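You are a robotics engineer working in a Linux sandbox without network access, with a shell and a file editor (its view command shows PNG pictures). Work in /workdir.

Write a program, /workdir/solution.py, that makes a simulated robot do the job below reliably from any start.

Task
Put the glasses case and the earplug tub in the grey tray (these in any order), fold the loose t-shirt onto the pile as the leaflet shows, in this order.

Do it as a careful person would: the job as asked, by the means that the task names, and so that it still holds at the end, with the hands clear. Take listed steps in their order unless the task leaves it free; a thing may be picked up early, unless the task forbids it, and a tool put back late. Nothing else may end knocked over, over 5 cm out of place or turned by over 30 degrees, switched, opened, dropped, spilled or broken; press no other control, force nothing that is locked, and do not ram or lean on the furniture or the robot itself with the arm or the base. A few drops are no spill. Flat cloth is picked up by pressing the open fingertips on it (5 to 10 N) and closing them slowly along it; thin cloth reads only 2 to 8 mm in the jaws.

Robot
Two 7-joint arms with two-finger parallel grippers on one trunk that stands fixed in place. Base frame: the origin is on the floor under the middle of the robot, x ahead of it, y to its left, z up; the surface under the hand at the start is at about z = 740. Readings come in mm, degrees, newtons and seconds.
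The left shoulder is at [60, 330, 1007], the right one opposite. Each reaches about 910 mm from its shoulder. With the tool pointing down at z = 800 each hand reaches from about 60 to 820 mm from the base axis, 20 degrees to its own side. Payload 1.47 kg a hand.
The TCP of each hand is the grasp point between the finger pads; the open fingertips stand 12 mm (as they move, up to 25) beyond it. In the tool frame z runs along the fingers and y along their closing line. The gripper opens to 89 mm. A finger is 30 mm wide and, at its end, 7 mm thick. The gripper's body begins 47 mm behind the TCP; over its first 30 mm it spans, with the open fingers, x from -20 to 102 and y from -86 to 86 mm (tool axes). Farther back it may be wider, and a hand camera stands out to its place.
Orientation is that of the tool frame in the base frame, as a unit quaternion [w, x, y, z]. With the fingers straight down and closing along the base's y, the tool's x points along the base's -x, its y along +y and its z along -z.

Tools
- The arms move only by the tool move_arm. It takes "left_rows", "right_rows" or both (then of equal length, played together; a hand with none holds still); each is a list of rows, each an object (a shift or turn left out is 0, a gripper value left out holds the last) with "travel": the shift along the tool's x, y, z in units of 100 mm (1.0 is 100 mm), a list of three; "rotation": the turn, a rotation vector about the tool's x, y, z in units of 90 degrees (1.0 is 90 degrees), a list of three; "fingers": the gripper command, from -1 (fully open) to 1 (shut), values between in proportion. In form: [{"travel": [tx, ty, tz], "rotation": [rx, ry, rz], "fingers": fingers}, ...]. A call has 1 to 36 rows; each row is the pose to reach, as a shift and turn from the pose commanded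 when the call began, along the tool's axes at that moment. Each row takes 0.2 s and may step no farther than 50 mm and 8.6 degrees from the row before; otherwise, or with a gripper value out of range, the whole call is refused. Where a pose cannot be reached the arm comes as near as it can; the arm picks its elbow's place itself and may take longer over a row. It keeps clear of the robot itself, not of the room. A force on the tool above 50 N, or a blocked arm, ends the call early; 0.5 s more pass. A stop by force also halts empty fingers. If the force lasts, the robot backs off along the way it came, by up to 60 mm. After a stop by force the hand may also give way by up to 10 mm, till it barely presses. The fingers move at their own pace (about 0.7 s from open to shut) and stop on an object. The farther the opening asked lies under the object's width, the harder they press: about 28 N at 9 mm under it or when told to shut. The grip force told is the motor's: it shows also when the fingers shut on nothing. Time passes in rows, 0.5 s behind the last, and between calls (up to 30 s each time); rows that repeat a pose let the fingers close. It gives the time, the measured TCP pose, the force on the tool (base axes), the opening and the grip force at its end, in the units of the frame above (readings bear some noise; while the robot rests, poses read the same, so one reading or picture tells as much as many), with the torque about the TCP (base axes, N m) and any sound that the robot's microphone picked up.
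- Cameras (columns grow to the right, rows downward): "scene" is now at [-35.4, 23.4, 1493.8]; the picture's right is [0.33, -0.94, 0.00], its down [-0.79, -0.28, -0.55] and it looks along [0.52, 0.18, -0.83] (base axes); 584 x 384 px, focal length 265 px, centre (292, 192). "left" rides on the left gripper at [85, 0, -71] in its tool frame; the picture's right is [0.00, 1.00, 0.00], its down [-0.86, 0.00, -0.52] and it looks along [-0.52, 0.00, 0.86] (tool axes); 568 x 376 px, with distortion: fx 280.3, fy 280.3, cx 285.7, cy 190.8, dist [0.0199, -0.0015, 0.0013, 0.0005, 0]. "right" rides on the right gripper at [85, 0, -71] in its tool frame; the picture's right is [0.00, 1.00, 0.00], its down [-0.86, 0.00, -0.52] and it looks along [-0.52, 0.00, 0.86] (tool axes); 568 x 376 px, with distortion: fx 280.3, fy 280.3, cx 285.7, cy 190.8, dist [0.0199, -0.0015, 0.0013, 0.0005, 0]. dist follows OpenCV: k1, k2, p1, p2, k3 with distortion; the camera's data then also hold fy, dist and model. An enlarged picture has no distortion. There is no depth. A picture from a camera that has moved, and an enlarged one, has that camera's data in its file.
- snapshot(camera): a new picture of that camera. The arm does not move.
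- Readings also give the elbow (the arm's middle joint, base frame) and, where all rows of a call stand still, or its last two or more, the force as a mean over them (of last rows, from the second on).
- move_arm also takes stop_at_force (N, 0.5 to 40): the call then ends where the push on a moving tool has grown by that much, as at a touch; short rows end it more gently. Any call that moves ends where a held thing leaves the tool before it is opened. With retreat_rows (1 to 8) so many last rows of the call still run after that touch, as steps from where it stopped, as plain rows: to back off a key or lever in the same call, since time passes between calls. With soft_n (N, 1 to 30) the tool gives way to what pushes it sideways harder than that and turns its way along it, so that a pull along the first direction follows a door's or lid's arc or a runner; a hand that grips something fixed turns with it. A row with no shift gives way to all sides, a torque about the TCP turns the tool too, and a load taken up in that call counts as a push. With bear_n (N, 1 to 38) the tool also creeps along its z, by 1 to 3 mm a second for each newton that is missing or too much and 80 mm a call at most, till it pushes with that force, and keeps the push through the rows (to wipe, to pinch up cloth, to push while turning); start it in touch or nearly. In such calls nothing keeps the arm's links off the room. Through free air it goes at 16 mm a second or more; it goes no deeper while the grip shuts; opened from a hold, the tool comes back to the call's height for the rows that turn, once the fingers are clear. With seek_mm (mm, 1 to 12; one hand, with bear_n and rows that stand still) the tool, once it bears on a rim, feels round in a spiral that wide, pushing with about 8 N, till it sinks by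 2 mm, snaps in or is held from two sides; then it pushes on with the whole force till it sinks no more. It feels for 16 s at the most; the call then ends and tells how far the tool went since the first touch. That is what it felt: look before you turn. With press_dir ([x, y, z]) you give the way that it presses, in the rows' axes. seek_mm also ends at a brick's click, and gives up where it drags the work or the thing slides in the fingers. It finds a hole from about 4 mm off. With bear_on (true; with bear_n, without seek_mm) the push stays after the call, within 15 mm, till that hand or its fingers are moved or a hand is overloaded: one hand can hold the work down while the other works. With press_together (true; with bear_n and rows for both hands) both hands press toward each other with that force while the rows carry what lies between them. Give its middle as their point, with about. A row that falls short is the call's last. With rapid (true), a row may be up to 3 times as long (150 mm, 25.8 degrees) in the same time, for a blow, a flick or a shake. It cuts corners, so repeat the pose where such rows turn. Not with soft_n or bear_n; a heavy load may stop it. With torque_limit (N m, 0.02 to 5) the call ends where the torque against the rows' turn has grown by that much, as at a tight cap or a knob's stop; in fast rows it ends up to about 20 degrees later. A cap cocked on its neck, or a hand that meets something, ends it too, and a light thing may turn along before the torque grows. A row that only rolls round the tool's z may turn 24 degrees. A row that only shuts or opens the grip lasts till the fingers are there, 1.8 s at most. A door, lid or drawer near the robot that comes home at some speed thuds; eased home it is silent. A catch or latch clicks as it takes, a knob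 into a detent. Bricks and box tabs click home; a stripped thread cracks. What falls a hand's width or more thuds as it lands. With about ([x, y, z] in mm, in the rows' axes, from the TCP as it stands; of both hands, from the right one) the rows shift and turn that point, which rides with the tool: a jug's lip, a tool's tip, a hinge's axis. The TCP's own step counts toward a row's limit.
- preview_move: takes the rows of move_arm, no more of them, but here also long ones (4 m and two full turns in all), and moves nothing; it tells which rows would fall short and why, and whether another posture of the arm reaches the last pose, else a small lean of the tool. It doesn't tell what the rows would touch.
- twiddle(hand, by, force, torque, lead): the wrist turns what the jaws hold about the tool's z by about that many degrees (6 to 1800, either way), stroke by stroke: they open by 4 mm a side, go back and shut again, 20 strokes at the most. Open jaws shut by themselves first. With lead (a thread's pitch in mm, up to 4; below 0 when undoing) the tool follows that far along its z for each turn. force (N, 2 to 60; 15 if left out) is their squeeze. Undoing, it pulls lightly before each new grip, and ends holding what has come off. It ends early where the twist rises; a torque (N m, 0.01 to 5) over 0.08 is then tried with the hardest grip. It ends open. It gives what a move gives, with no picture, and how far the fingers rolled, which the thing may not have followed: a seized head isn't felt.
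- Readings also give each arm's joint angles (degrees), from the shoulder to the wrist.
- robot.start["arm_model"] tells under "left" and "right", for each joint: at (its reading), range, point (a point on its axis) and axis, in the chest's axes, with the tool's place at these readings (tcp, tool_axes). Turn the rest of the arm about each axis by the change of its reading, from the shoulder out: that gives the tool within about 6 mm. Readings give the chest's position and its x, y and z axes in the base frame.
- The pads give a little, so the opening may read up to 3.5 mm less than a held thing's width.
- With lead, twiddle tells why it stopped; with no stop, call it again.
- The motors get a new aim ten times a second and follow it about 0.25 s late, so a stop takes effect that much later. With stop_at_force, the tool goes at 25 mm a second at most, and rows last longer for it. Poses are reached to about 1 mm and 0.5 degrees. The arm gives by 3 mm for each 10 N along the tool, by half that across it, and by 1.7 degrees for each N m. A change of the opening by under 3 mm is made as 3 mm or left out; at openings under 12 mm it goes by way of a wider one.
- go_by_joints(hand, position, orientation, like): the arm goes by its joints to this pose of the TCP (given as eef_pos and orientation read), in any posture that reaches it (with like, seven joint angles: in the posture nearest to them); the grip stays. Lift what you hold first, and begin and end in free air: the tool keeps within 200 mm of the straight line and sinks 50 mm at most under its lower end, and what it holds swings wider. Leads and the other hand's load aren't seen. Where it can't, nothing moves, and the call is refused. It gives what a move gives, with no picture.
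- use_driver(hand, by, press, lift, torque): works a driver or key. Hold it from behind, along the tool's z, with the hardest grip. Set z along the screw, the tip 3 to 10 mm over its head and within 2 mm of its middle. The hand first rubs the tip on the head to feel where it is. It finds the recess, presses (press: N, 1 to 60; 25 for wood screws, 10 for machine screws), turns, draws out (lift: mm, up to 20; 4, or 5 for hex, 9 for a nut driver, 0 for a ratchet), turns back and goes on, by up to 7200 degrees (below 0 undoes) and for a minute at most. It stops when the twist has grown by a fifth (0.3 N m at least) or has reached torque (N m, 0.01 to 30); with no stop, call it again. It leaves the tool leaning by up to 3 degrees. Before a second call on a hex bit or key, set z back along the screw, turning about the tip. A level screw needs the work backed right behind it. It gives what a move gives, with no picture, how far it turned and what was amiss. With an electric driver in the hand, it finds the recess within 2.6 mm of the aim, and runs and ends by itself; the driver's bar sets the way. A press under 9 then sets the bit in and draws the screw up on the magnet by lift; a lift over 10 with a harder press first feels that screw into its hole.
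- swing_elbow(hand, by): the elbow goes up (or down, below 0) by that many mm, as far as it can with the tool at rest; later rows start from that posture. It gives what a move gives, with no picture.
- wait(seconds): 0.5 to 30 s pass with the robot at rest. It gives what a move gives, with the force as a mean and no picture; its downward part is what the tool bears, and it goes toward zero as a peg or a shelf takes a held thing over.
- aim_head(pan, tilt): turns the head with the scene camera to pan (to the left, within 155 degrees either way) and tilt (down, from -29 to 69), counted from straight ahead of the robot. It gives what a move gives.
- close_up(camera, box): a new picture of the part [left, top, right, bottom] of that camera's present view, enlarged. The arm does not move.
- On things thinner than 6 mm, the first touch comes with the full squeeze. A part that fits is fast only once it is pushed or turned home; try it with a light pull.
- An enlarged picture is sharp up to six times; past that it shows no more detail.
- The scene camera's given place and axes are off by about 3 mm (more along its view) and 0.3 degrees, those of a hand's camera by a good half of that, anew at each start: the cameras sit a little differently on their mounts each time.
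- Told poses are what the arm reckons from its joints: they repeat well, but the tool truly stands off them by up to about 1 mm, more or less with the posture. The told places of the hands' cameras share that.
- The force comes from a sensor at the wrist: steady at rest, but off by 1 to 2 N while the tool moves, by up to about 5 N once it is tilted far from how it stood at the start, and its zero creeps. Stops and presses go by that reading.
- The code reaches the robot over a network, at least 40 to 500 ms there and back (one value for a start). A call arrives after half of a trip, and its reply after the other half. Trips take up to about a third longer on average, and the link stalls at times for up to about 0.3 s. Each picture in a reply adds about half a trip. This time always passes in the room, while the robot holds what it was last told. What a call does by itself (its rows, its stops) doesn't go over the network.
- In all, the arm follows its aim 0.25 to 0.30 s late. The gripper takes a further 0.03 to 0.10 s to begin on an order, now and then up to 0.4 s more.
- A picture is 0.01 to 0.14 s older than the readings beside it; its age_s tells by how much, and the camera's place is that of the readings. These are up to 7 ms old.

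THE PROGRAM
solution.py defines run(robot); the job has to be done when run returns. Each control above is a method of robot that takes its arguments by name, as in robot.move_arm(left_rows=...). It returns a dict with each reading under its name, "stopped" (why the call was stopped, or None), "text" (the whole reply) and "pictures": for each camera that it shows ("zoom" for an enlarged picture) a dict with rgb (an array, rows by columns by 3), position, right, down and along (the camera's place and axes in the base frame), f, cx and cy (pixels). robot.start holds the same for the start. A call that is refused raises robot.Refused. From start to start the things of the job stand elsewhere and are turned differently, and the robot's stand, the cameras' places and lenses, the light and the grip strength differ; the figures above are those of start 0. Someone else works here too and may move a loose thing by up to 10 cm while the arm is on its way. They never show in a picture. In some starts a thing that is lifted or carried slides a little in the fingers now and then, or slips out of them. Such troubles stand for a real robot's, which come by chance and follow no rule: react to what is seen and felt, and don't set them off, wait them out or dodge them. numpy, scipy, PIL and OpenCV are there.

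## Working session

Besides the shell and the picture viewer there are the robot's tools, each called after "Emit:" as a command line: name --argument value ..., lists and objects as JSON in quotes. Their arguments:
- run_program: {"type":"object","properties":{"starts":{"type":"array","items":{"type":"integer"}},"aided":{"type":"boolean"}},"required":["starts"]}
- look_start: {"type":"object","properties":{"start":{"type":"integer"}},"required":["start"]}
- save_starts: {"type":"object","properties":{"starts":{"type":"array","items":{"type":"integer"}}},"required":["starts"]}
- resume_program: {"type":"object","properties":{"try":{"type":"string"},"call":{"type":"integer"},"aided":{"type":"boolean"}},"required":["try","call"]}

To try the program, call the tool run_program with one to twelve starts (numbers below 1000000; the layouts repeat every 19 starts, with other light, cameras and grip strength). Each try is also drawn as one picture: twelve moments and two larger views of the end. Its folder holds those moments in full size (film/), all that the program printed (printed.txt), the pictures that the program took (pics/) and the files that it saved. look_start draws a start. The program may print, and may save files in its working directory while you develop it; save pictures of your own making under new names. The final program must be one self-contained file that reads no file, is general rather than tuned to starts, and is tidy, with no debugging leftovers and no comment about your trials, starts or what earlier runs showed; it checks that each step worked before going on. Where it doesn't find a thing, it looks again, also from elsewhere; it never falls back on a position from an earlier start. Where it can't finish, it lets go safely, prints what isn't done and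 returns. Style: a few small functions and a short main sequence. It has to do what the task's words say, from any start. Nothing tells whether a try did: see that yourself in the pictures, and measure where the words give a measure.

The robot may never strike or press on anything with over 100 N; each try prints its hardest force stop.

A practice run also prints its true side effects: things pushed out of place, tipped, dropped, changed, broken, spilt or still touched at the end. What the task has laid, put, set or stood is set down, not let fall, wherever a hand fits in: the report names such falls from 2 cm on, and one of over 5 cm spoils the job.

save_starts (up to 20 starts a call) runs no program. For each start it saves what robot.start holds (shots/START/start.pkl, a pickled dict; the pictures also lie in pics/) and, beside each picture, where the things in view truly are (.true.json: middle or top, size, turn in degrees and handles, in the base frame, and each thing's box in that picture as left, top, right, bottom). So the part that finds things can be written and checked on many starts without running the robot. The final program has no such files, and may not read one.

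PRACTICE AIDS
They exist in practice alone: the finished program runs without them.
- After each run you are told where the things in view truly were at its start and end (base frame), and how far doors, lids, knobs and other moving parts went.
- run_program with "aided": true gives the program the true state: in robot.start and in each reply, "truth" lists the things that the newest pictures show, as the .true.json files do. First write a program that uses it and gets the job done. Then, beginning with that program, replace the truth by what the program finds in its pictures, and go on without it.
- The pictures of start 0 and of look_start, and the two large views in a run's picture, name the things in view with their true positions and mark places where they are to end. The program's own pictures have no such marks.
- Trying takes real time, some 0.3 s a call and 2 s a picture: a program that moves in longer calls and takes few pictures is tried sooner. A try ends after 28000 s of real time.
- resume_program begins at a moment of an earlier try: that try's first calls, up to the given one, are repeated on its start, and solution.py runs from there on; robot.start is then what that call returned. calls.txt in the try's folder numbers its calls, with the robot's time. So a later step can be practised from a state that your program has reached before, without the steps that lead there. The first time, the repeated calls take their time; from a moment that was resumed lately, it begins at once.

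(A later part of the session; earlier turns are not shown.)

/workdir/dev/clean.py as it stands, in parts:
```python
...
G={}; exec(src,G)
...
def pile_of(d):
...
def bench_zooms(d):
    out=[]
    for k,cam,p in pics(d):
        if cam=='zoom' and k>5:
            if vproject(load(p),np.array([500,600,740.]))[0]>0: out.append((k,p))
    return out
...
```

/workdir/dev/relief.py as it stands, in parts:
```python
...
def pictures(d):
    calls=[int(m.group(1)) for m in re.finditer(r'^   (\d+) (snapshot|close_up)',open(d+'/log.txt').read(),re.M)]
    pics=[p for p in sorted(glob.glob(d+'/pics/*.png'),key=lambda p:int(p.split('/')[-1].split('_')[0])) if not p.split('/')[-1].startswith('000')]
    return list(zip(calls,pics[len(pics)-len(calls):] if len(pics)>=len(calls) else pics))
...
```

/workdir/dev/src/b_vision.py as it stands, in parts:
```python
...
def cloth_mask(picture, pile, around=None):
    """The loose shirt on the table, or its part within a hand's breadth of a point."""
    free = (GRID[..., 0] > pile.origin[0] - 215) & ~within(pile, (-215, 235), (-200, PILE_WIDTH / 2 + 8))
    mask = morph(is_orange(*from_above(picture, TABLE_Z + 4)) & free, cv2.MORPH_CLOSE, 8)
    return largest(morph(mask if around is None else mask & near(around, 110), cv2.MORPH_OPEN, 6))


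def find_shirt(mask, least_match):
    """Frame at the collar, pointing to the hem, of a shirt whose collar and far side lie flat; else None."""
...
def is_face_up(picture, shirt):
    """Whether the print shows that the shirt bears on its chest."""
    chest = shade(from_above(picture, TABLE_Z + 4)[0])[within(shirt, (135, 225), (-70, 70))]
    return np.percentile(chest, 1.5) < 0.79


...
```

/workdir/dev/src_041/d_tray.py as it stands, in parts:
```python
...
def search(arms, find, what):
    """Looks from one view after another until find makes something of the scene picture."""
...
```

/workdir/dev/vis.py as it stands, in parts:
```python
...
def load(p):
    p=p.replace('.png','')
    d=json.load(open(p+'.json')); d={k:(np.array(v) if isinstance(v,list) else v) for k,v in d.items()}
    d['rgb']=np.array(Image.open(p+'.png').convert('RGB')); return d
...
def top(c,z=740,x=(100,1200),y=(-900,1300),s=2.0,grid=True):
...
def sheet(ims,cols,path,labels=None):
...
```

```bash
cd /workdir; diff dev/src_040/e_shirt.py dev/src/e_shirt.py | head -300; ls runs/040_start0; cat shots/0/pics/000_scene.true.json 2>/dev/null | head -80; ls shots | head
```

```text
5d4
< DIAGONAL = 745.0  # from a sleeve's tip to the opposite corner of the hem, as held in the fingers
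8a8,10
> HEM_GRIP = 94.0  # from the collar's tips to where the fingers set the hem down
> HANGING = 276.0  # the length of the folded shirt below the fingers
> LATEST_ATTEMPT, LATEST_SPREAD = 1750, 2100  # seconds after which no new attempt or spreading is begun
45c47
<     if len(spots) > 1 and np.linalg.norm(spots[LEFT][0] - spots[RIGHT][0]) < 180:
---
>     if len(spots) > 1 and np.linalg.norm(spots[LEFT][0] - spots[RIGHT][0]) < 155:
67a70,94
> def side_by_side(middle, z, heading, span):
>     """Aims for both hands on a line from the right one to the left one; their cameras face along it."""
>     offset = span / 2 * unit(heading)
>     return {LEFT: aim(middle + offset, z, heading), RIGHT: aim(middle - offset, z, heading)}
> 
> 
> def gather(arms, grips, inward, opening):
>     """Holds the cloth down with one finger at each grip, and sweeps all layers of its end up to there with the other."""
>     way, heading = unit(inward), nearest_turn(inward + 90, 0, 180)
>     low = {hand: aim(grips[hand] - opening / 2 * way, TABLE_Z + 16, heading, 12 * way) for hand in HANDS}
>     arms.openings.update(dict.fromkeys(HANDS, opening))
>     arms.move({hand: low[hand] + 60 * UP for hand in HANDS}, low)
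>     arms.fingers(HANDS, opening, rows=8, bear_n=8)
>     arms.fingers(HANDS, 0, rows=10, shift=opening / 2 * way, bear_n=8)
> 
> 
> def comb_out(arms, direction, comb, height):
>     """Lets go of an end that was laid in a direction, and strokes what was gathered there on with the rear fingers."""
>     way = unit(direction)
>     arms.fingers(HANDS, 40, rows=3, shift=20 * way)
>     arms.move(*[{hand: arms.aims[hand] + [*(on * way), up, 0, 0, 0] for hand in HANDS}
>                 for on, up in ((comb, height), (comb + 10, 50))], step=12)
>     arms.rise(HANDS, TABLE_Z + 150)
> 
> 
80c107
<     except Setback:
---
>     except arms.troubles:
92c119
<     length, lengths = 750, np.arange(350, 800, 5)
---
>     bench, length, lengths = bench_of(pile), 750, np.arange(350, 800, 5)
95c122
<         arms.move(*[{LEFT: aim(bench_of(pile).at((215, 60 + drape(length + 50, h))), TABLE_Z + h, 0)} for h in heights], step=35)
---
>         arms.move(*[{LEFT: aim(bench.at((215, 60 + drape(length + 50, h))), TABLE_Z + h, 0)} for h in heights], step=35)
98d124
<         _log("  length", round(length), end)
111d136
<     if V["old_path"]: path = [(400, 480)] + [(455 - drape(430, h), h) for h in (430, 340, 240, 140, 35)]
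117c142,162
< def abreast(bench, span, left, right, turned=90):
---
> def next_corner(mask, count):
>     """The corner to take the shirt up by: first a near one, then far ones, and the right end for a change."""
>     far = far_corner(mask)
>     if count % 3 and np.linalg.norm(far.origin - SHOULDERS[LEFT][:2]) < 845:
>         return far
>     return corner(mask, -100 if count else 145)
> 
> 
> def spread_out(arms, pile, count):
>     """Stretches the shirt out until its collar and one side lie open; returns its frame and whether it lies face up."""
>     mask = survey(arms, pile)[1]
>     while arms.clock() < LATEST_SPREAD:
>         stretch_out(arms, pile, *trail(arms, pile, next_corner(mask, count)))
>         picture, mask = survey(arms, pile)
>         shirt, count = find_shirt(mask, 0.65), count + 1
>         if shirt is not None:
>             return shirt, is_face_up(picture, shirt)
>     raise Setback("the shirt does not spread out")
> 
> 
> def abreast(bench, span, left, right):
119,120c164,165
<     return {hand: drawn_in(hand, aim(bench.at((x, y)), TABLE_Z + h, heading, (lean, 0)))
<             for hand, (x, h, lean), y, heading in ((LEFT, left, 690, 90), (RIGHT, right, 690 - span, turned))}
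---
>     return {hand: drawn_in(hand, aim(bench.at((x, y)), TABLE_Z + h, 90, (lean, 0)))
>             for hand, (x, h, lean), y in ((LEFT, left, 690), (RIGHT, right, 690 - span))}
128c173
<     grips = {LEFT: shirt.at(edge_point(seen[LEFT], shirt, neck + V["u"]) + (20, 0)),
---
>     grips = {LEFT: shirt.at(edge_point(seen[LEFT], shirt, neck + 56) + (20, 0)),
132,135c177,181
<     path = [(545, 525, 45), (535, 490, 45), (465, 455, 40), (400, 375, 35), (320, 330, 30), (200, 230, 25), (110, 130, 25), (65, 50, 25), (55, 20, 25), (30, 13, 25)]
<     hem = [(545, 595, 30), (535, 560, 30), (465, 525, 30), (400, 445, 25), (320, 400, 20), (200, 300, 15), (V["over"] + 65, 200, 5), (V["over"], 110, 0), (V["over"] + V["mid"], 65, -10), (V["back"], 20, -20)]
<     arms.move(abreast(bench, 608, (400, 540, 35), (400, 610, 25)),
<               *[abreast(bench, 608 + 6 * (pair[1][1] < 100), *pair) for pair in zip(path, hem)], step=40)
---
>     shoulder = [(400, 540, 35), (545, 525, 45), (535, 490, 45), (465, 455, 40), (400, 375, 35), (320, 330, 30),
>                 (200, 230, 25), (110, 130, 25), (65, 50, 25), (55, 20, 25), (30, 13, 25)]
>     hem = [(400, 610, 25), (545, 595, 30), (535, 560, 30), (465, 525, 30), (400, 445, 25), (320, 400, 20),
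>            (200, 300, 15), (105, 200, 5), (40, 110, 0), (68, 65, -10), (132, 20, -20)]
>     arms.move(*[abreast(bench, 608 + 6 * (right[1] < 100), left, right) for left, right in zip(shoulder, hem)], step=40)
139c185
< def spread_face_down(arms, pile):
---
> def lay_face_down(arms, pile, shirt, face_up):
141,151c187
<     tip = corner(survey(arms, pile)[1], 145)
<     for _ in range(8):
<         if _tm.time() - _T0 > V["time"] + 1200: raise Setback("dev time")
<         stretch_out(arms, pile, *trail(arms, pile, tip))
<         picture, mask = survey(arms, pile)
<         shirt, tip = find_shirt(mask, 0.65), far_corner(mask)
<         if shirt is not None:
<             break
<     else:
<         raise Setback("the shirt does not spread out")
<     for _ in range(1 if is_face_up(picture, shirt) else 2):
---
>     for _ in range(1 if face_up else 2):
164,169c200,204
<     near_side = np.polyfit(stations, [across[np.abs(along - v) < 20].min() for v in stations], 1)
<     heading, out = shirt.angle + 180, 275
<     edge = np.interp(out, (SHOULDER[1], SLEEVE[1]), (SHOULDER[0], SLEEVE[0]))
<     seen = look_closely(arms, pile, {LEFT: (shirt.at((edge, out)), heading), RIGHT: (shirt.at(HEM), heading)})
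<     grips = {LEFT: edge_point(seen[LEFT], shirt, out) + (20, 0),
<              RIGHT: shirt.local(corner(seen[RIGHT], shirt.angle + 35).origin) - (20, V["corner_in"])}
---
>     near_side = np.polyfit(stations, [across[np.abs(along - v) < 20].min(initial=0) for v in stations], 1)
>     heading, sleeve = shirt.angle + 180, (SHOULDER + SLEEVE) / 2 - (8, 9)
>     seen = look_closely(arms, pile, {LEFT: (shirt.at(sleeve), heading), RIGHT: (shirt.at(HEM), heading)})
>     grips = {LEFT: edge_point(seen[LEFT], shirt, sleeve[1]) + (20, 0),
>              RIGHT: shirt.local(corner(seen[RIGHT], shirt.angle + 35).origin) - (20, 12)}
171d205
<     _log("  near_side", np.polyval(near_side, [100, 660]), grips)
174c208
<         v, u = grips[hand] + (V["taut"] * (-0.7 if hand == LEFT else 0.3), -GATHERED)
---
>         v, u = grips[hand] + (-17 if hand == LEFT else 7, -GATHERED)
188,189d221
<     strip = Frame(strip.origin, nearest_turn(strip.angle, -90, 90))
<     _log("  size", round(long), round(wide))
192c224
<     return strip, mask
---
>     return Frame(strip.origin, nearest_turn(strip.angle, -90, 90)), mask
195,217c227,234
< def side_by_side(middle, z, heading, span):
<     """Aims for both hands on a line from the right one to the left one; their cameras face along it."""
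<     offset = span / 2 * unit(heading)
<     return {LEFT: aim(middle + offset, z, heading), RIGHT: aim(middle - offset, z, heading)}
< 
< 
< def gather(arms, grips, inward, opening, tilt):
<     """Holds the cloth down with one finger at each grip, and sweeps all layers of its end up to there with the other."""
<     way = unit(inward)
<     low = {hand: aim(grips[hand] - opening / 2 * way, TABLE_Z + 16, inward + 90 * np.sign(-way[1]), tilt * way) for hand in HANDS}
<     arms.openings.update(dict.fromkeys(HANDS, opening))
<     arms.move({hand: low[hand] + 60 * UP for hand in HANDS}, low)
<     arms.fingers(HANDS, opening, rows=8, bear_n=V["force"])
<     arms.fingers(HANDS, 0, rows=V["rows"], shift=opening / 2 * way, bear_n=V["force"])
< 
< 
< def comb_out(arms, direction, comb, height):
<     """Lets go of an end that was laid in a direction, and strokes what was gathered there on with the rear fingers."""
<     way = unit(direction)
<     arms.fingers(HANDS, 40, rows=3, shift=20 * way)
<     arms.move(*[{hand: arms.aims[hand] + [*(on * way), up, 0, 0, 0] for hand in HANDS}
<                 for on, up in ((comb, height), (comb + 10, 50))], step=12)
<     arms.rise(HANDS, TABLE_Z + 150)
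---
> def find_collar(picture, pile, toward):
>     """Frame at the collar of a strip that is being drawn toward a point, and its width at the shoulders."""
>     cloth = GRID[cloth_mask(picture, pile)]
>     if len(cloth) < 2000:
>         raise Setback("no cloth where the collar should be")
>     shoulders = cloth[cloth[:, 1] > cloth[:, 1].max() - 90, 0]
>     collar = np.array([(shoulders.min() + shoulders.max()) / 2, cloth[:, 1].max()])
>     return Frame(collar, bearing(toward - collar)), np.ptp(shoulders)
221c238
<     """Step 3: draws the strip within reach of both hands and lays its hem up to the collar; returns that one's frame."""
---
>     """Step 3: draws the strip within reach of both hands and lays its hem up to the collar; returns frame and width."""
225,237c242,250
<     grips = {hand: end_point(seen[hand], strip, sides[hand]) - V["hd"] * unit(strip.angle) for hand in HANDS}
<     _log("  ends", grips)
<     gather(arms, grips, strip.angle + 180, V["hd"] + 14, V["ht"])
<     span = np.linalg.norm(grips[LEFT] - grips[RIGHT]) + V["hem_taut"]
<     goal = np.array([max(441, pile.origin[0] - 32), 285])
<     arms.move(side_by_side((grips[LEFT] + grips[RIGHT]) / 2, TABLE_Z + 90, heading, span),
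<               *[side_by_side(goal - (0, v), TABLE_Z + h, 0, span) for v, h in ((585, 220), (335, 310))], step=35)
<     cloth = GRID[cloth_mask(arms.look(LEFT), pile)]
<     shoulders = cloth[cloth[:, 1] > cloth[:, 1].max() - 90, 0]
<     collar = np.array([(shoulders.min() + shoulders.max()) / 2, cloth[:, 1].max()])
<     _log("  collar", collar - goal, np.ptp(shoulders), span)
<     collar = Frame(collar, bearing(goal - (0, 450) - collar))
<     arms.move(*[side_by_side(collar.at((V["reach"] + back, 0)), TABLE_Z + h, collar.angle + 90, span)
---
>     grips = {hand: end_point(seen[hand], strip, sides[hand]) - 34 * unit(strip.angle) for hand in HANDS}
>     gather(arms, grips, strip.angle + 180, 48)
>     span = np.linalg.norm(grips[LEFT] - grips[RIGHT]) + 8
>     slant = 0.7 * np.clip(bearing(grips[LEFT] - grips[RIGHT]) - heading, -6, 6)  # keeps both sides equally taut
>     goal = np.array([np.clip(pile.origin[0] - 15, 441, 520), 285])
>     arms.move(side_by_side((grips[LEFT] + grips[RIGHT]) / 2, TABLE_Z + 90, heading + slant, span),
>               *[side_by_side(goal - (0, v), TABLE_Z + h, slant, span) for v, h in ((585, 220), (335, 310))], step=35)
>     collar, width = find_collar(arms.look(LEFT), pile, goal - (15, 900))
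>     arms.move(*[side_by_side(collar.at((HEM_GRIP + back, 0)), TABLE_Z + h, collar.angle + 90 + slant, span)
239,240c252,253
<     comb_out(arms, collar.angle + 180, *V["hcomb"])
<     return collar, min(span, np.ptp(shoulders) - 50)
---
>     comb_out(arms, collar.angle + 180, 50, 10)
>     return collar, min(span, width - 50)
244c257
<     """Takes the packet by its shoulders and the hem on them, until both hands hold that many layers; returns their distance."""
---
>     """Takes the packet by its shoulders and the hem on them, until both hands hold all layers; returns their distance."""
246c259
<         return side_by_side(collar.at((V["reach"] + V["pd"] + v, 0)), TABLE_Z + h, collar.angle + 90, span)
---
>         return side_by_side(collar.at((HEM_GRIP + 5 + v, 0)), TABLE_Z + h, collar.angle + 90, span)
249,250c262
<         gather(arms, {hand: grip[:2] for hand, grip in held(0, 0).items()}, collar.angle, min(V["reach"] + V["pd"] + 2, 88), V["pt"])
<         _log("  first", arms.width(LEFT), arms.width(RIGHT))
---
>         gather(arms, {hand: grip[:2] for hand, grip in held(0, 0).items()}, collar.angle, 88)
252d263
<         _log("  lifted", arms.width(LEFT), arms.width(RIGHT))
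264,268c275,277
<     if V["stereo"]: stereo(arms, "packet", LEFT, collar.at((180, 0)), 0, 1100)
<     span = lift_packet(arms, collar, span) + V["p_taut"]
<     hanging, end = 282 + (V["reach"] - 68) / 2 - (V["reach"] + V["pd"] - 80), V["end"] - 180
<     arms.move(*[side_by_side(collar.at((v, 0)), TABLE_Z + h, collar.angle + 90, span) for v, h in ((190, 265), (280, hanging + 100))], step=35)
<     _log("  hanging", hanging, span, arms.width(LEFT), arms.width(RIGHT))
---
>     span = lift_packet(arms, collar, span) + 6
>     arms.move(*[side_by_side(collar.at((v, 0)), TABLE_Z + h, collar.angle + 90, span)
>                 for v, h in ((190, 265), (280, HANGING + 100))], step=35)
273c282
<         return side_by_side(pile.at((end + x, 0)), PILE_Z + h, pile.angle + 90, span)
---
>         return side_by_side(pile.at((x - PILE_LENGTH / 2 - 9, 0)), PILE_Z + h, pile.angle + 90, span)
275,278c284,287
<     arms.move(side_by_side(pile.at((-90, 130)), PILE_Z + hanging + 55, 55, span), laying(-30, hanging + 45), step=30)
<     arms.move(laying(-30, hanging - 25), *[laying(drape(hanging, h, 0.6) - 25, h) for h in hanging * np.array([0.85, 0.7, 0.5, 0.3, 0.12])],
<               laying(hanging + V["drag"], V["low"]), step=20)
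<     comb_out(arms, pile.angle, *V["pcomb"])
---
>     arms.move(side_by_side(pile.at((-90, 130)), PILE_Z + HANGING + 55, 55, span), laying(-30, HANGING + 45), step=30)
>     sinking = [laying(drape(HANGING, h, 0.6) - 25, h) for h in HANGING * np.array([0.85, 0.7, 0.5, 0.3, 0.12])]
>     arms.move(laying(-30, HANGING - 25), *sinking, laying(HANGING + 12, 22), step=20)
>     comb_out(arms, pile.angle, 60, 14)
284d292
<     _log("  stereo", "pile", _N[0], *pile.origin)
292,309d299
< def clear_pile(arms, pile):
<     """Takes the shirt back to the folding place if it lies on the pile."""
<     top = on_the_pile(*scan_pile(arms, pile))
<     if area(top) > 20000:
<         depth = cv2.distanceTransform(top.astype(np.uint8), cv2.DIST_L2, 5)
<         pinch(arms, {RIGHT: (pile.at(PILE_GRID[np.unravel_index(np.argmax(depth), top.shape)]), 90)}, z=PILE_Z + 8)
<         put_down(arms, pile)
< 
< 
< def stereo(arms, name, hand, point, heading, z=1030):
<     _log("  stereo", name, _N[0], *point)
<     for dx, dy in ((-40, -30), (-40, 30), (40, 30), (40, -30))[::1]:
<         arms.move({hand: aim(Frame(point, heading).at((dy - 50, dx)), z, heading, 17 * unit(heading))})
<         arms.look(hand)
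<     arms.look("scene")
<     arms.move(HOME)
< 
< 
319,332d308
< def tuck_in(arms, pile, heights, colours):
<     points = PILE_GRID[on_the_pile(heights, colours)]
<     for side in (-1, 1):
<         out = points[:, 1] * side
<         if out.max() > 150:
<             x = np.clip(points[out > out.max() - 5, 0].mean(), -150, 130)
<             _log("  tuck", side, x, out.max())
<             outside, inside = (over(RIGHT, pile.at((x, side * y)), PILE_Z + 5, 90) for y in (out.max() + 30, 150))
<             arms.openings[RIGHT] = 40
<             arms.move({RIGHT: outside + 70 * UP}, {RIGHT: outside})
<             arms.move({RIGHT: inside}, {RIGHT: inside + [0, 6 * side, 10, 0, 0, 0]}, step=8)
<             arms.rise([RIGHT], PILE_Z + 90)
< 
< 
336,339c312,315
<     for _ in range(2):
<         arms.look("scene"); _log("  flaws", flaws(*scan))
<         spots = bumps(*scan, 10)
<         tuck_in(arms, pile, *scan)
---
>     for _ in range(4):
>         spots = bumps(*scan, 8)
>         if not spots or len(flaws(*scan)) > 2:
>             break
343c319,320
<     arms.look("scene"); _log("  flaws", flaws(*scan))
---
>     if flaws(*scan):
>         raise Setback(", ".join(flaws(*scan)))
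346,349c323,328
< def fold_shirt(arms, pile):
calls.txt
film
film.png
log.txt
pics
printed.txt
solution.py
steps.pkl
{"time_s": 0.0, "things": [{"name": "glasses case", "centre": [378.0, -100.0, 799.0], "size": [148.0, 53.0, 40.0], "yaw": -78.0, "tilt": 0, "foot_top_z": [779.0, 819.0], "box": [353, 211, 407, 236]}, {"name": "grey tray inside", "top": [718.0, -80.0, 744.0], "size": [248.0, 108.0], "yaw": -90.0}, {"name": "earplug tub", "centre": [488.0, -80.0, 796.0], "size": [50.0, 50.0, 34.0], "yaw": -90.0, "tilt": 0, "foot_top_z": [779.0, 813.0], "box": [369, 183, 388, 201]}, {"name": "orange work t-shirt", "centre": [486.0, 316.0, 761.0], "corners": [[323.0, 498.0, 751.0], [512.0, 91.0, 768.0], [566.0, 92.0, 774.0], [564.0, 488.0, 742.0]], "top_z": 815.0, "own_corners": [[383.0, 340.0, 761.0], [433.0, 302.0, 759.0], [383.0, 331.0, 741.0], [348.0, 510.0, 741.0]], "lies_open": 0.25, "neck": [558.0, 447.0, 741.0], "box": [196, 136, 334, 198]}, {"name": "folded work t-shirt", "centre": [452.0, -114.0, 769.0], "size": [286.0, 372.0, 20.0], "yaw": -89.0, "tilt": 0, "foot_top_z": [760.0, 779.0], "box": [331, 163, 433, 275]}, {"name": "folded work t-shirt", "centre": [469.0, -109.0, 749.0], "size": [286.0, 372.0, 20.0], "yaw": -91.0, "tilt": 0, "foot_top_z": [736.0, 762.0], "box": [327, 171, 419, 276]}]}0
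1
10
11
12
13
14
15
16
17
```

```bash
cd /workdir; cat dev/variants.py; grep -n "^V\b\|VARI\|V = \|V.update" -A6 runs/040_start1/solution.py | head -60; grep -h "size\|collar\|hanging\|lifted\|ends" runs/040_start{1,3,6,8,17}/log.txt | grep -v truth | cut -c1-200 | head -70
```

```text
V=dict(taut=24,hem_taut=8,reach=88,low=22,stereo=1,rows=10,force=8,corner_in=12,time=3800,old_path=0,scramble=0,u=56,over=30,mid=25,back=125,
       hd=34,ht=12,pd=8,pt=12,p_taut=6,end=-10,drag=12,hcomb=(50,10),pcomb=(60,14))
A=dict(over=45,back=140,mid=30); B=dict(over=20,back=135,mid=35); R=dict(reach=96,pd=4); S=dict(reach=80,pd=12)
def X(x,y): return dict(scramble=(x,y))
VARIANTS={0:X(10,20),1:X(-30,-60)|A|R,2:X(20,-40)|B,3:{},4:X(40,50)|B|S,5:X(0,-90)|R,6:X(-20,60)|A,8:X(30,0)|B|R,10:A|S,13:B|R,14:X(0,90)|S,17:A}
1001:V=dict(taut=24,hem_taut=8,reach=88,low=22,stereo=1,rows=10,force=8,corner_in=12,time=3800,old_path=0,scramble=0,u=56,over=30,mid=25,back=125,
1002-       hd=34,ht=12,pd=8,pt=12,p_taut=6,end=-10,drag=12,hcomb=(50,10),pcomb=(60,14))
1003-A=dict(over=45,back=140,mid=30); B=dict(over=20,back=135,mid=35); R=dict(reach=96,pd=4); S=dict(reach=80,pd=12)
1004-def X(x,y): return dict(scramble=(x,y))
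1005:VARIANTS={0:X(10,20),1:X(-30,-60)|A|R,2:X(20,-40)|B,3:{},4:X(40,50)|B|S,5:X(0,-90)|R,6:X(-20,60)|A,8:X(30,0)|B|R,10:A|S,13:B|R,14:X(0,90)|S,17:A}
1006-
1007-IDS={0: [387.2, -58.4, 1074.4], 1: [389.6, -249.0, 1080.7], 2: [372.2, -121.1, 1078.9], 3: [394.5, -241.6, 1045.5], 4: [371.5, -125.6, 1095.5], 5: [475.7, -249.1, 1013.6], 6: [439.0, -239.6, 1067.8], 7: [420.0, -194.3, 1053.6], 8: [409.1, -216.4, 1049.8], 9: [409.0, -216.7, 1047.6], 10: [361.0, -152.6, 1085.3], 11: [399.2, -235.0, 1055.5], 12: [368.1, -133.0, 1088.9], 13: [446.8, -119.8, 1049.0], 14: [426.7, -180.1, 1064.8], 15: [463.2, -250.8, 998.3], 16: [364.5, -143.4, 1079.9], 17: [383.8, -78.8, 1074.4], 18: [442.4, -261.7, 1025.3]}
1008-RESUME=None
1009-STEPS="locate_pile stow pick_up set_down trail stretch_out free_hem turn_over spread_face_down fold_far_side fold_hem lay_on_pile measure_strip fold_shirt smooth_down clear_pile put_down"
1010-VALUES="find_pile fit_tray find_thing find_shirt is_face_up tauten"
1011-
--
1073:    V.update(VARIANTS.get(n, {})); _log("start", n, V)
1074-    try:
1075-        if RESUME:
1076-            _N[0] = RESUME["call"]; arms = Arms(p); arms.reading = p.wait(seconds=0.5)
1077-            arms.aims = {h: np.array(v) for h, v in RESUME["aims"].items()}; arms.openings = dict(RESUME["openings"])
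1078-            pile = Frame(np.array(RESUME["pile"][0]), RESUME["pile"][1])
1079-            exec(RESUME["code"], globals(), dict(arms=arms, pile=pile))
  size 697 267
  ends {'left': array([566.,  88.]), 'right': array([375.,  96.])}
  collar [-10.  -3.] 266.0 199.32507943199172
  lifted 9.5 8.4
  hanging 276.0 205.32507943199172 9.5 8.4
  size 682 275
  ends {'left': array([577.,  89.]), 'right': array([374.,  95.])}
  collar [ 2. -1.] 266.0 211.62778920976135
  lifted 10.0 4.8
  lifted 12.4 6.0
  hanging 276.0 203.62778920976135 12.4 6.0
  size 687 264
  ends {'left': array([583.,  80.]), 'right': array([392.,  74.])}
  collar [4. 9.] 250.0 198.35618099126356
  lifted 10.0 7.6
  hanging 276.0 204.35618099126356 10.0 7.6
  size 692 276
  ends {'left': array([579.,  78.]), 'right': array([381.,  78.])}
  collar [-17.  -1.] 260.0 206.02708457228405
  lifted 8.4 9.5
  hanging 276.0 212.02708457228405 8.4 9.5
  size 678 260
  ends {'left': array([560., 154.]), 'right': array([374., 136.])}
  collar [ 3. 27.] 244.0 194.8531170315072
  lifted 9.6 9.6
  hanging 276.0 200.0 9.6 9.6
```

```bash
cd /workdir; cat > dev/czooms.py <<'EOF'
import sys; sys.path.insert(0,'/workdir/dev')
from clean import *
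globals().update({k:v for k,v in G.items() if k not in('load','sheet','top','__name__','pics')})
run=sys.argv[1]; S=float(sys.argv[3]) if len(sys.argv)>3 else 3.5
ims=[];labels=[]
for s in sys.argv[2].split(','):
    d=f'/workdir/runs/{run}_start{s}'; pile=pile_of(d); px,py=pile.origin
    Z=bench_zooms(d)
    if len(sys.argv)>4: Z=eval('Z['+sys.argv[4]+']')
    for k,p in Z:
        c=load(p); m=cloth_mask(c,pile)
        try: a,b=find_shirt(m,0.65),find_shirt(m,0.88)
        except Exception as e: a=b=None
        ims.append(top(c,z=744,x=(px-240,px+400),y=(py+100,py+1000),s=S,grid=False)); labels.append(f"{s}:{k} {'++' if b else '+' if a else ''} {('U' if is_face_up(c,a) else 'D') if a else ''}")
sheet(ims,max(1,1800//ims[0].shape[1]),'/tmp/a.png',labels)
EOF
python3 dev/czooms.py 041 1020,1024,1017
```

```text
(no output)
```

View /tmp/a.png

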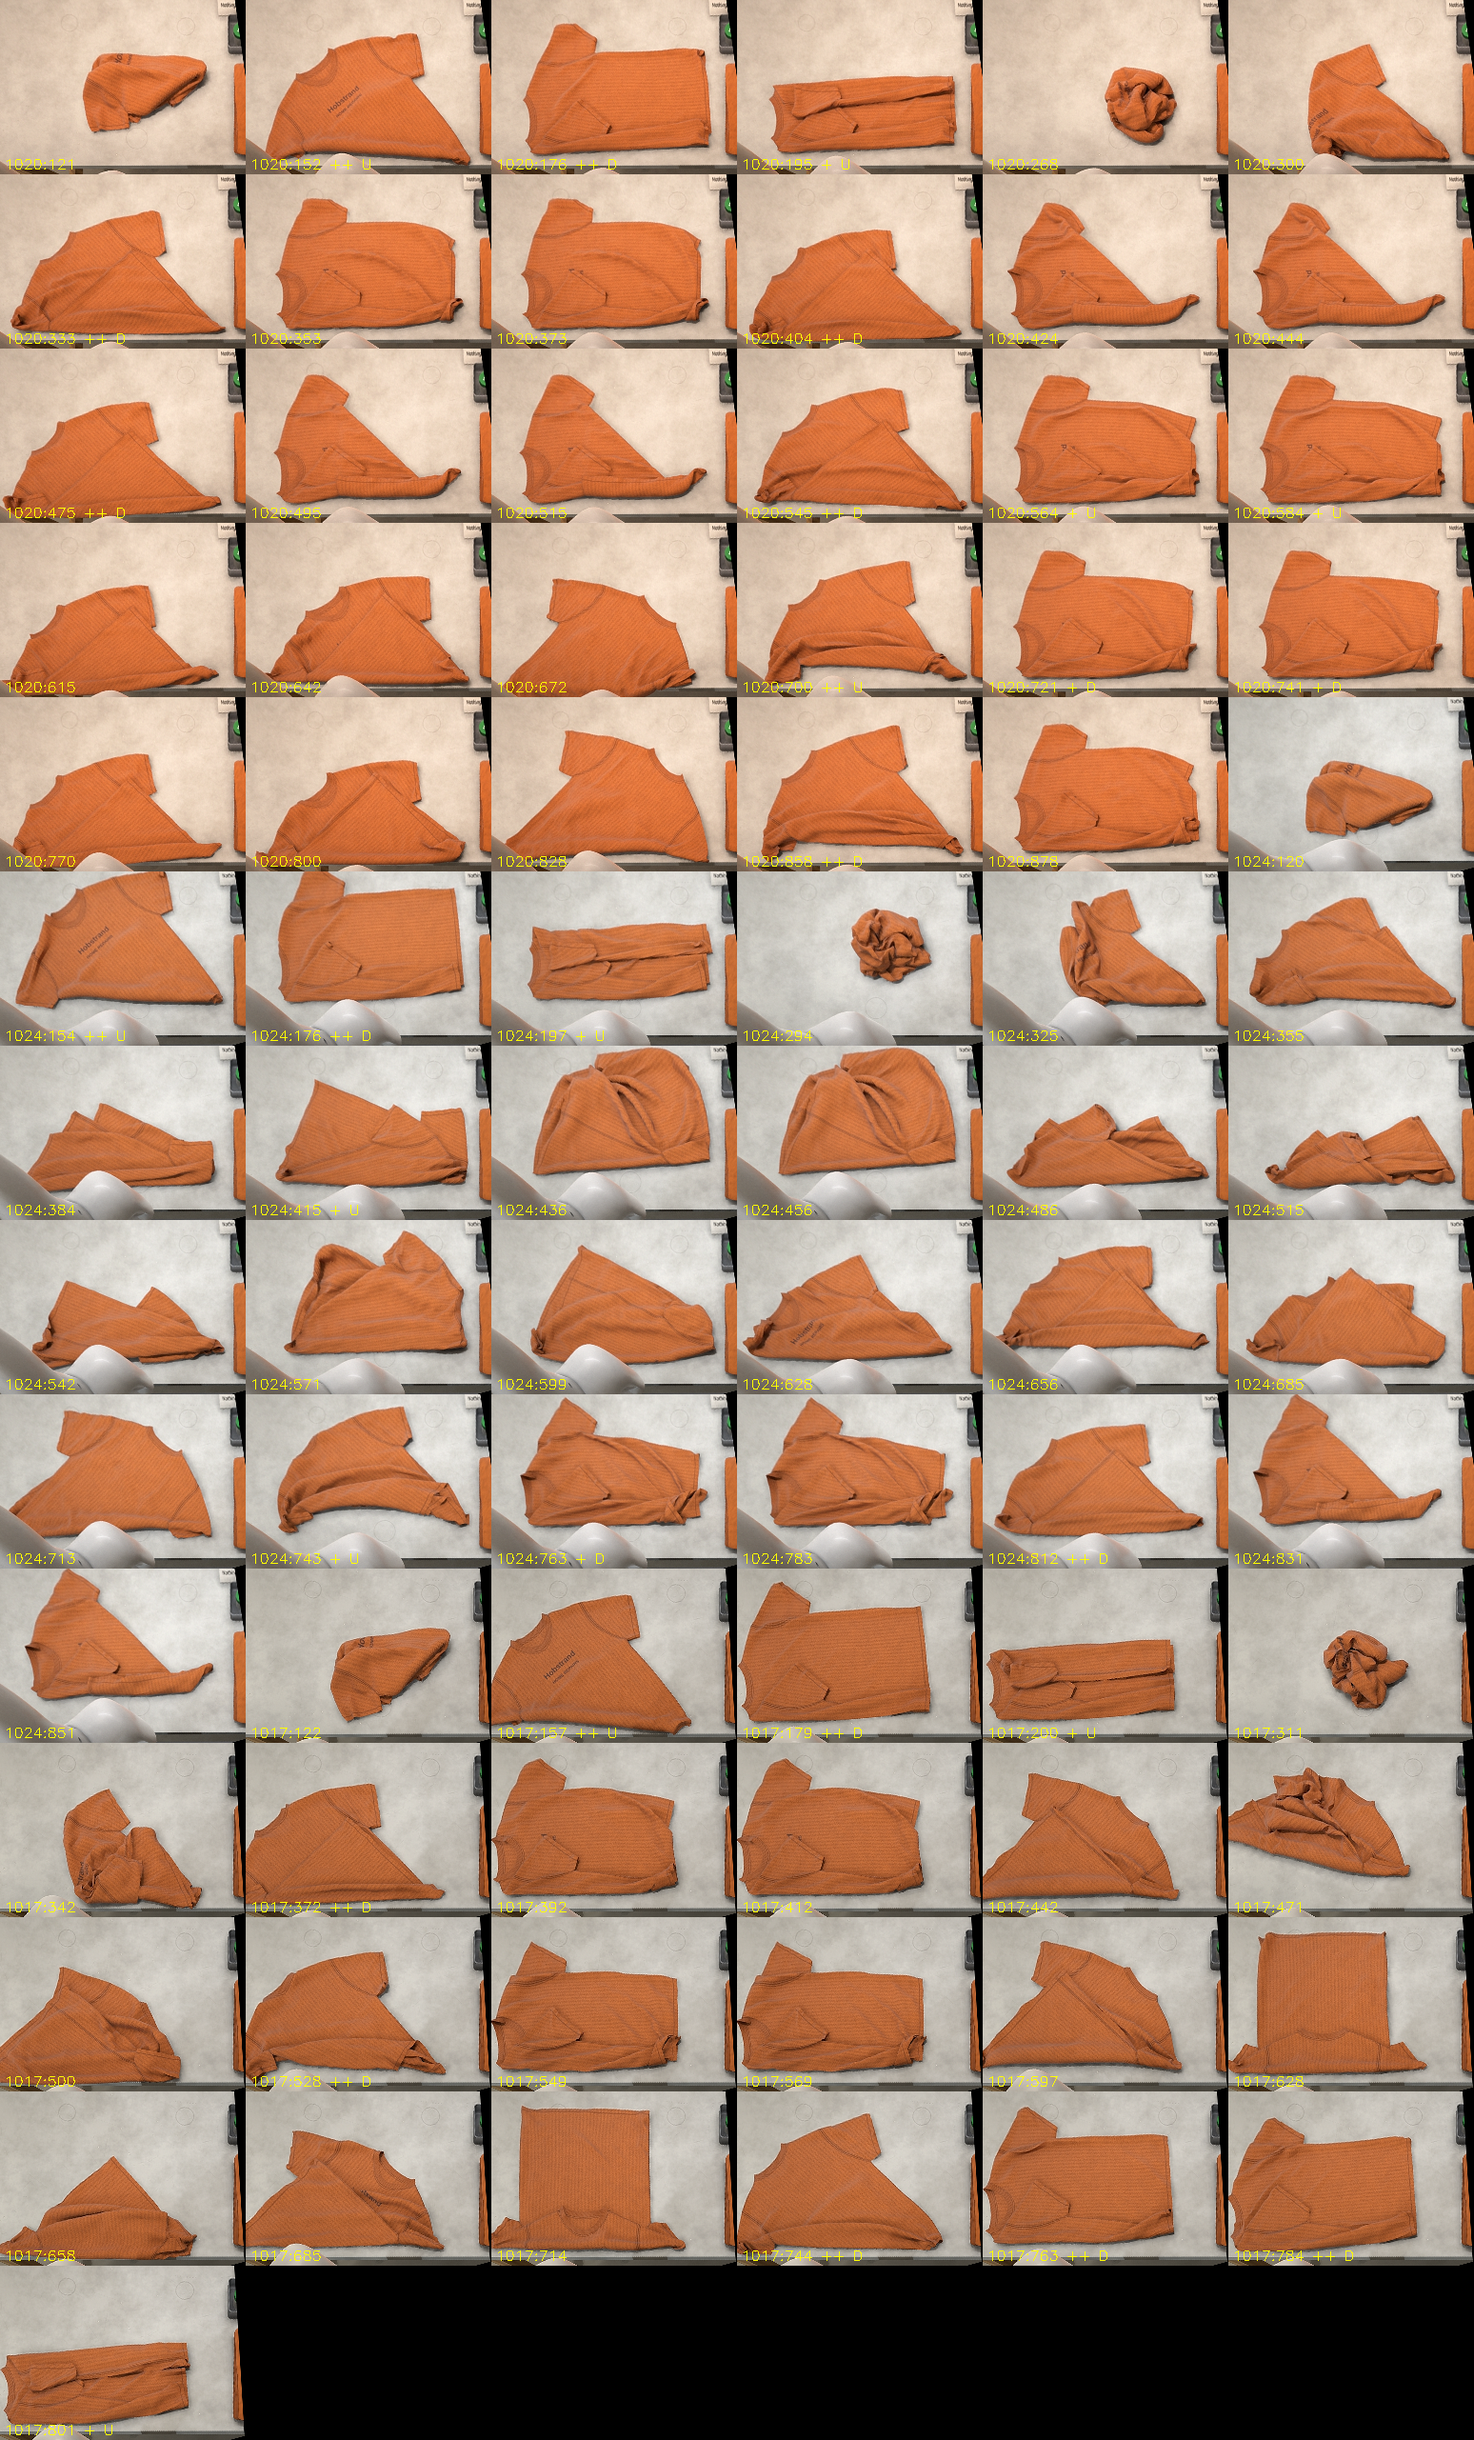

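```bash
cd /workdir; cat dev/packets.py; cat dev/relief.py | head -60; cat dev/widths.py
```

```text
"""packets.py RUNS -> /tmp/a.png : mid-fold hand picture, packet with its frame, and pile"""
import sys,re,glob,pickle; sys.path.insert(0,'/workdir/dev')
import numpy as np, cv2
from vis import load, sheet, top
from relief import pictures
src=''.join(open(f).read() for f in sorted(glob.glob('/workdir/dev/src/[a-y]_*.py')))+open('/workdir/dev/variants.py').read()
G={'_log':lambda *a:None}; exec(src,G); globals().update({k:v for k,v in G.items() if k not in('load','sheet','pictures','__name__')})
ims=[];L=[]
for d in sorted(sum([glob.glob(f'/workdir/runs/{r}_start*') for r in sys.argv[1].split(',')],[]),key=lambda d:(d.split('_')[0],int(d.split('start')[-1]))):
    log=open(d+'/log.txt').read(); P=pictures(d); S=pickle.load(open(d+'/steps.pkl','rb'))
    for k,v in S.items():
        if not k.startswith('lay_on_pile'): continue
        at=int(k.split('@')[1]); pile,collar=(Frame(np.array(o),a) for o,a in v['frames'][:2])
        mid=load([p for c,p in P if c<=at and 'left' in p][-1]); pk=[load(p) for c,p in P if c>at][:4]
        gx=max(441,pile.origin[0]-32); X=(gx-210,gx+210); Y=(-130,330); s=2
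        def px(p): return (int((Y[1]-p[1])/s),int((X[1]-p[0])/s))
        a=top(mid,z=745,x=X,y=Y,s=s,grid=False); b=top(pk[1],z=760,x=X,y=Y,s=s,grid=False)
        for im in (a,b):
            for u in (-130,0,130): cv2.line(im,px(collar.at((0,u))),px(collar.at((400,u))),(0,0,255),1)
        out=''
        for pic,z in ((mid,745),(pk[1],755)):
            m=largest(morph(is_orange(*from_above(pic,z))&within(collar,(-30,400),(-200,200))&~within(pile,(-215,235),(-200,PILE_WIDTH/2+2)),cv2.MORPH_OPEN,6)); al,ac=collar.local(GRID[m]).T
            out+=' | '+' '.join('%4d/%3d'%((ac[np.abs(al-v)<8].min()+ac[np.abs(al-v)<8].max())/2,np.ptp(ac[np.abs(al-v)<8])) if (np.abs(al-v)<8).any() else '-' for v in (60,130,200,270,320))
        n=re.search(r'numbers (\[.*?\])',log[log.index(f'> lay_on_pile @{at}'):])
        print(d.split('/')[-1].ljust(12),'off %4d'%(collar.origin[0]-gx),out,n.group(1) if n else '')
        ims.append(np.hstack([a,b])); L.append(d.split('/')[-1])
sheet(ims,4,'/tmp/a.png',L)
"""relief.py RUN name starts [mm/px] -> /tmp/b.png : picture and stereo height map"""
import sys,glob,re,pickle; sys.path.insert(0,'/workdir/dev')
from vis import *
def pictures(d):
    calls=[int(m.group(1)) for m in re.finditer(r'^   (\d+) (snapshot|close_up)',open(d+'/log.txt').read(),re.M)]
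    pics=[p for p in sorted(glob.glob(d+'/pics/*.png'),key=lambda p:int(p.split('/')[-1].split('_')[0])) if not p.split('/')[-1].startswith('000')]
    return list(zip(calls,pics[len(pics)-len(calls):] if len(pics)>=len(calls) else pics))
def relief(cs,x,y,z0,s=1.5):
    X,Y=np.meshgrid(np.arange(x[1],x[0],-s),np.arange(y[1],y[0],-s),indexing='ij'); zs=np.arange(z0-6,z0+76,2.0); cost=[]; rgbs=[]
    G=[]
    for c in cs:
        g=np.log(c['rgb'].astype(np.float32).sum(2)+30); g=cv2.GaussianBlur(g,(0,0),0.6); g=g-cv2.GaussianBlur(g,(0,0),4); G.append(g/np.sqrt(cv2.GaussianBlur(g*g,(0,0),4)+1e-5))
    for z in zs:
        W=[];R=[]
        for c,g in zip(cs,G):
            uv=np.nan_to_num(project(c,np.stack([X,Y,np.full_like(X,z)],-1)),nan=-10).astype(np.float32)-0.5
            W.append(cv2.remap(g,uv,None,cv2.INTER_CUBIC)); R.append(cv2.remap(c['rgb'],uv,None,cv2.INTER_CUBIC))
        cost.append(cv2.GaussianBlur(np.var(W,axis=0),(0,0),3.0)); rgbs.append(np.median(R,axis=0).astype(np.uint8))
    k=cv2.medianBlur(np.argmin(cost,0).astype(np.uint8),7); rgb=np.take_along_axis(np.array(rgbs),k[None,...,None].astype(int),0)[0]
    return zs[k]-z0,rgb
if __name__=='__main__':
    run,name=sys.argv[1:3]; S=float(sys.argv[4]) if len(sys.argv)>4 else 1.5; ims=[];L=[]
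    for st in sys.argv[3].split(','):
        d=f'/workdir/runs/{st}' if 'start' in st else f'/workdir/runs/{run}_start{st}'
        for nm in name.split(','):
          for at in re.findall(rf'stereo {nm} (\d+)',open(d+'/log.txt').read()):
            cs=[load(p) for c,p in pictures(d) if c>int(at)][:4]; m=np.mean([c['position'] for c in cs],0)
            if nm=='pile': cx,cy=m[0],m[1]-155; x,y,z0=(cx-220,cx+220),(cy-190,cy+190),779
            elif nm=='packet': cx,cy=m[0]-150,m[1]; x,y,z0=(cx-180,cx+180),(cy-220,cy+220),740
            else: cx,cy=m[0]-150,m[1]-20; x,y,z0=(cx-180,cx+180),(cy-370,cy+380),740
            h,rgb=relief(cs,x,y,z0,S); r,g,b=np.moveaxis(rgb.astype(float),-1,0); mask=(g<0.72*r)&(b<0.56*r)&(r>40)
            mask=cv2.erode(mask.astype(np.uint8),np.ones((3,3)))>0
            col=cv2.applyColorMap(np.clip(h*255/60,0,255).astype(np.uint8),cv2.COLORMAP_TURBO)[...,::-1]*mask[...,None]
            if nm=='pile': cv2.rectangle(rgb,(int(47/S),int(39/S)),(int(333/S),int(401/S)),(0,0,255),1)
            col=np.ascontiguousarray(col); col[:8,:240]=cv2.applyColorMap((np.arange(240)//40*40+20).astype(np.uint8)[None].repeat(8,0),cv2.COLORMAP_TURBO)[...,::-1][:,:col.shape[1]]
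            hh=h[mask&(h>6)] if nm=='pile' else h[mask]
            ims.append(np.hstack([rgb,col])); L.append(f"{st} med{np.median(hh):.0f} p95 {np.percentile(hh,95):.0f} p99 {np.percentile(hh,99):.0f}")
    sheet(ims,max(1,2000//max(i.shape[1] for i in ims)),'/tmp/b.png',L); print(L)
"""widths.py RUN step : jaw widths while shut, per start"""
import sys,glob,re
for d in sorted(glob.glob(f'/workdir/runs/{sys.argv[1]}_start*'),key=lambda d:int(d.split('start')[-1])):
    L=open(d+'/log.txt').read(); out=[]
    for st in sys.argv[2].split(','):
        for m in re.finditer(rf'^> {st} .*?(?=^> (?!measure_strip)|\Z)',L,re.M|re.S):
            o=st[:6]
            for h in 'lr':
                w=[float(x) for x in re.findall(rf'\|{h} \[[^\]]*\] F\[[^\]]*\] w([\d.]+)',m.group(0))]; w=[x for x in w if x<25]
                if w: o+=f" {h}:{w[0]}>{w[min(1,len(w)-1)]}>{w[-1]}"
            out.append(o)
    print(d.split('start')[-1],' | '.join(out))
```

```bash
cd /workdir; cat > dev/packets2.py <<'EOF'
import sys,re,glob,pickle; sys.path.insert(0,'/workdir/dev')
import numpy as np, cv2
from vis import load, sheet, top
from relief import pictures, relief as rel
from clean import G
Frame=G['Frame']
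ims=[];L=[]
for d in sorted(sum([glob.glob(f'/workdir/runs/{r}_start*') for r in sys.argv[1].split(',')],[]),key=lambda d:(d.split('_')[0],int(d.split('start')[-1]))):
    log=open(d+'/log.txt').read(); P=pictures(d); S=pickle.load(open(d+'/steps.pkl','rb'))
    reach=re.search(r"'reach': (\d+)",log).group(1)
    for k,v in S.items():
        if not k.startswith('lay_on_pile'): continue
        at=int(k.split('@')[1]); pile,collar=(Frame(np.array(o),a) for o,a in v['frames'][:2])
        pk=[load(p) for c,p in P if c>at][:4]
        cx,cy=collar.origin; X=(cx-180,cx+180); Y=(cy-420,cy+40); s=1.25
        h,rgb=rel(pk,X,Y,740,s)
        rgb=np.ascontiguousarray(rgb)
        def px(p): return (int((Y[1]-p[1])/s),int((X[1]-p[0])/s))
        for vv in (0,50,100,360): cv2.line(rgb,px(collar.at((vv,-170))),px(collar.at((vv,170))),(0,0,255),1)
        ims.append(rgb); L.append(d.split('/')[-1]+' r'+reach)
sheet(ims,4,'/tmp/a.png',L)
EOF
python3 dev/packets2.py 040
```

```text
(no output)
```

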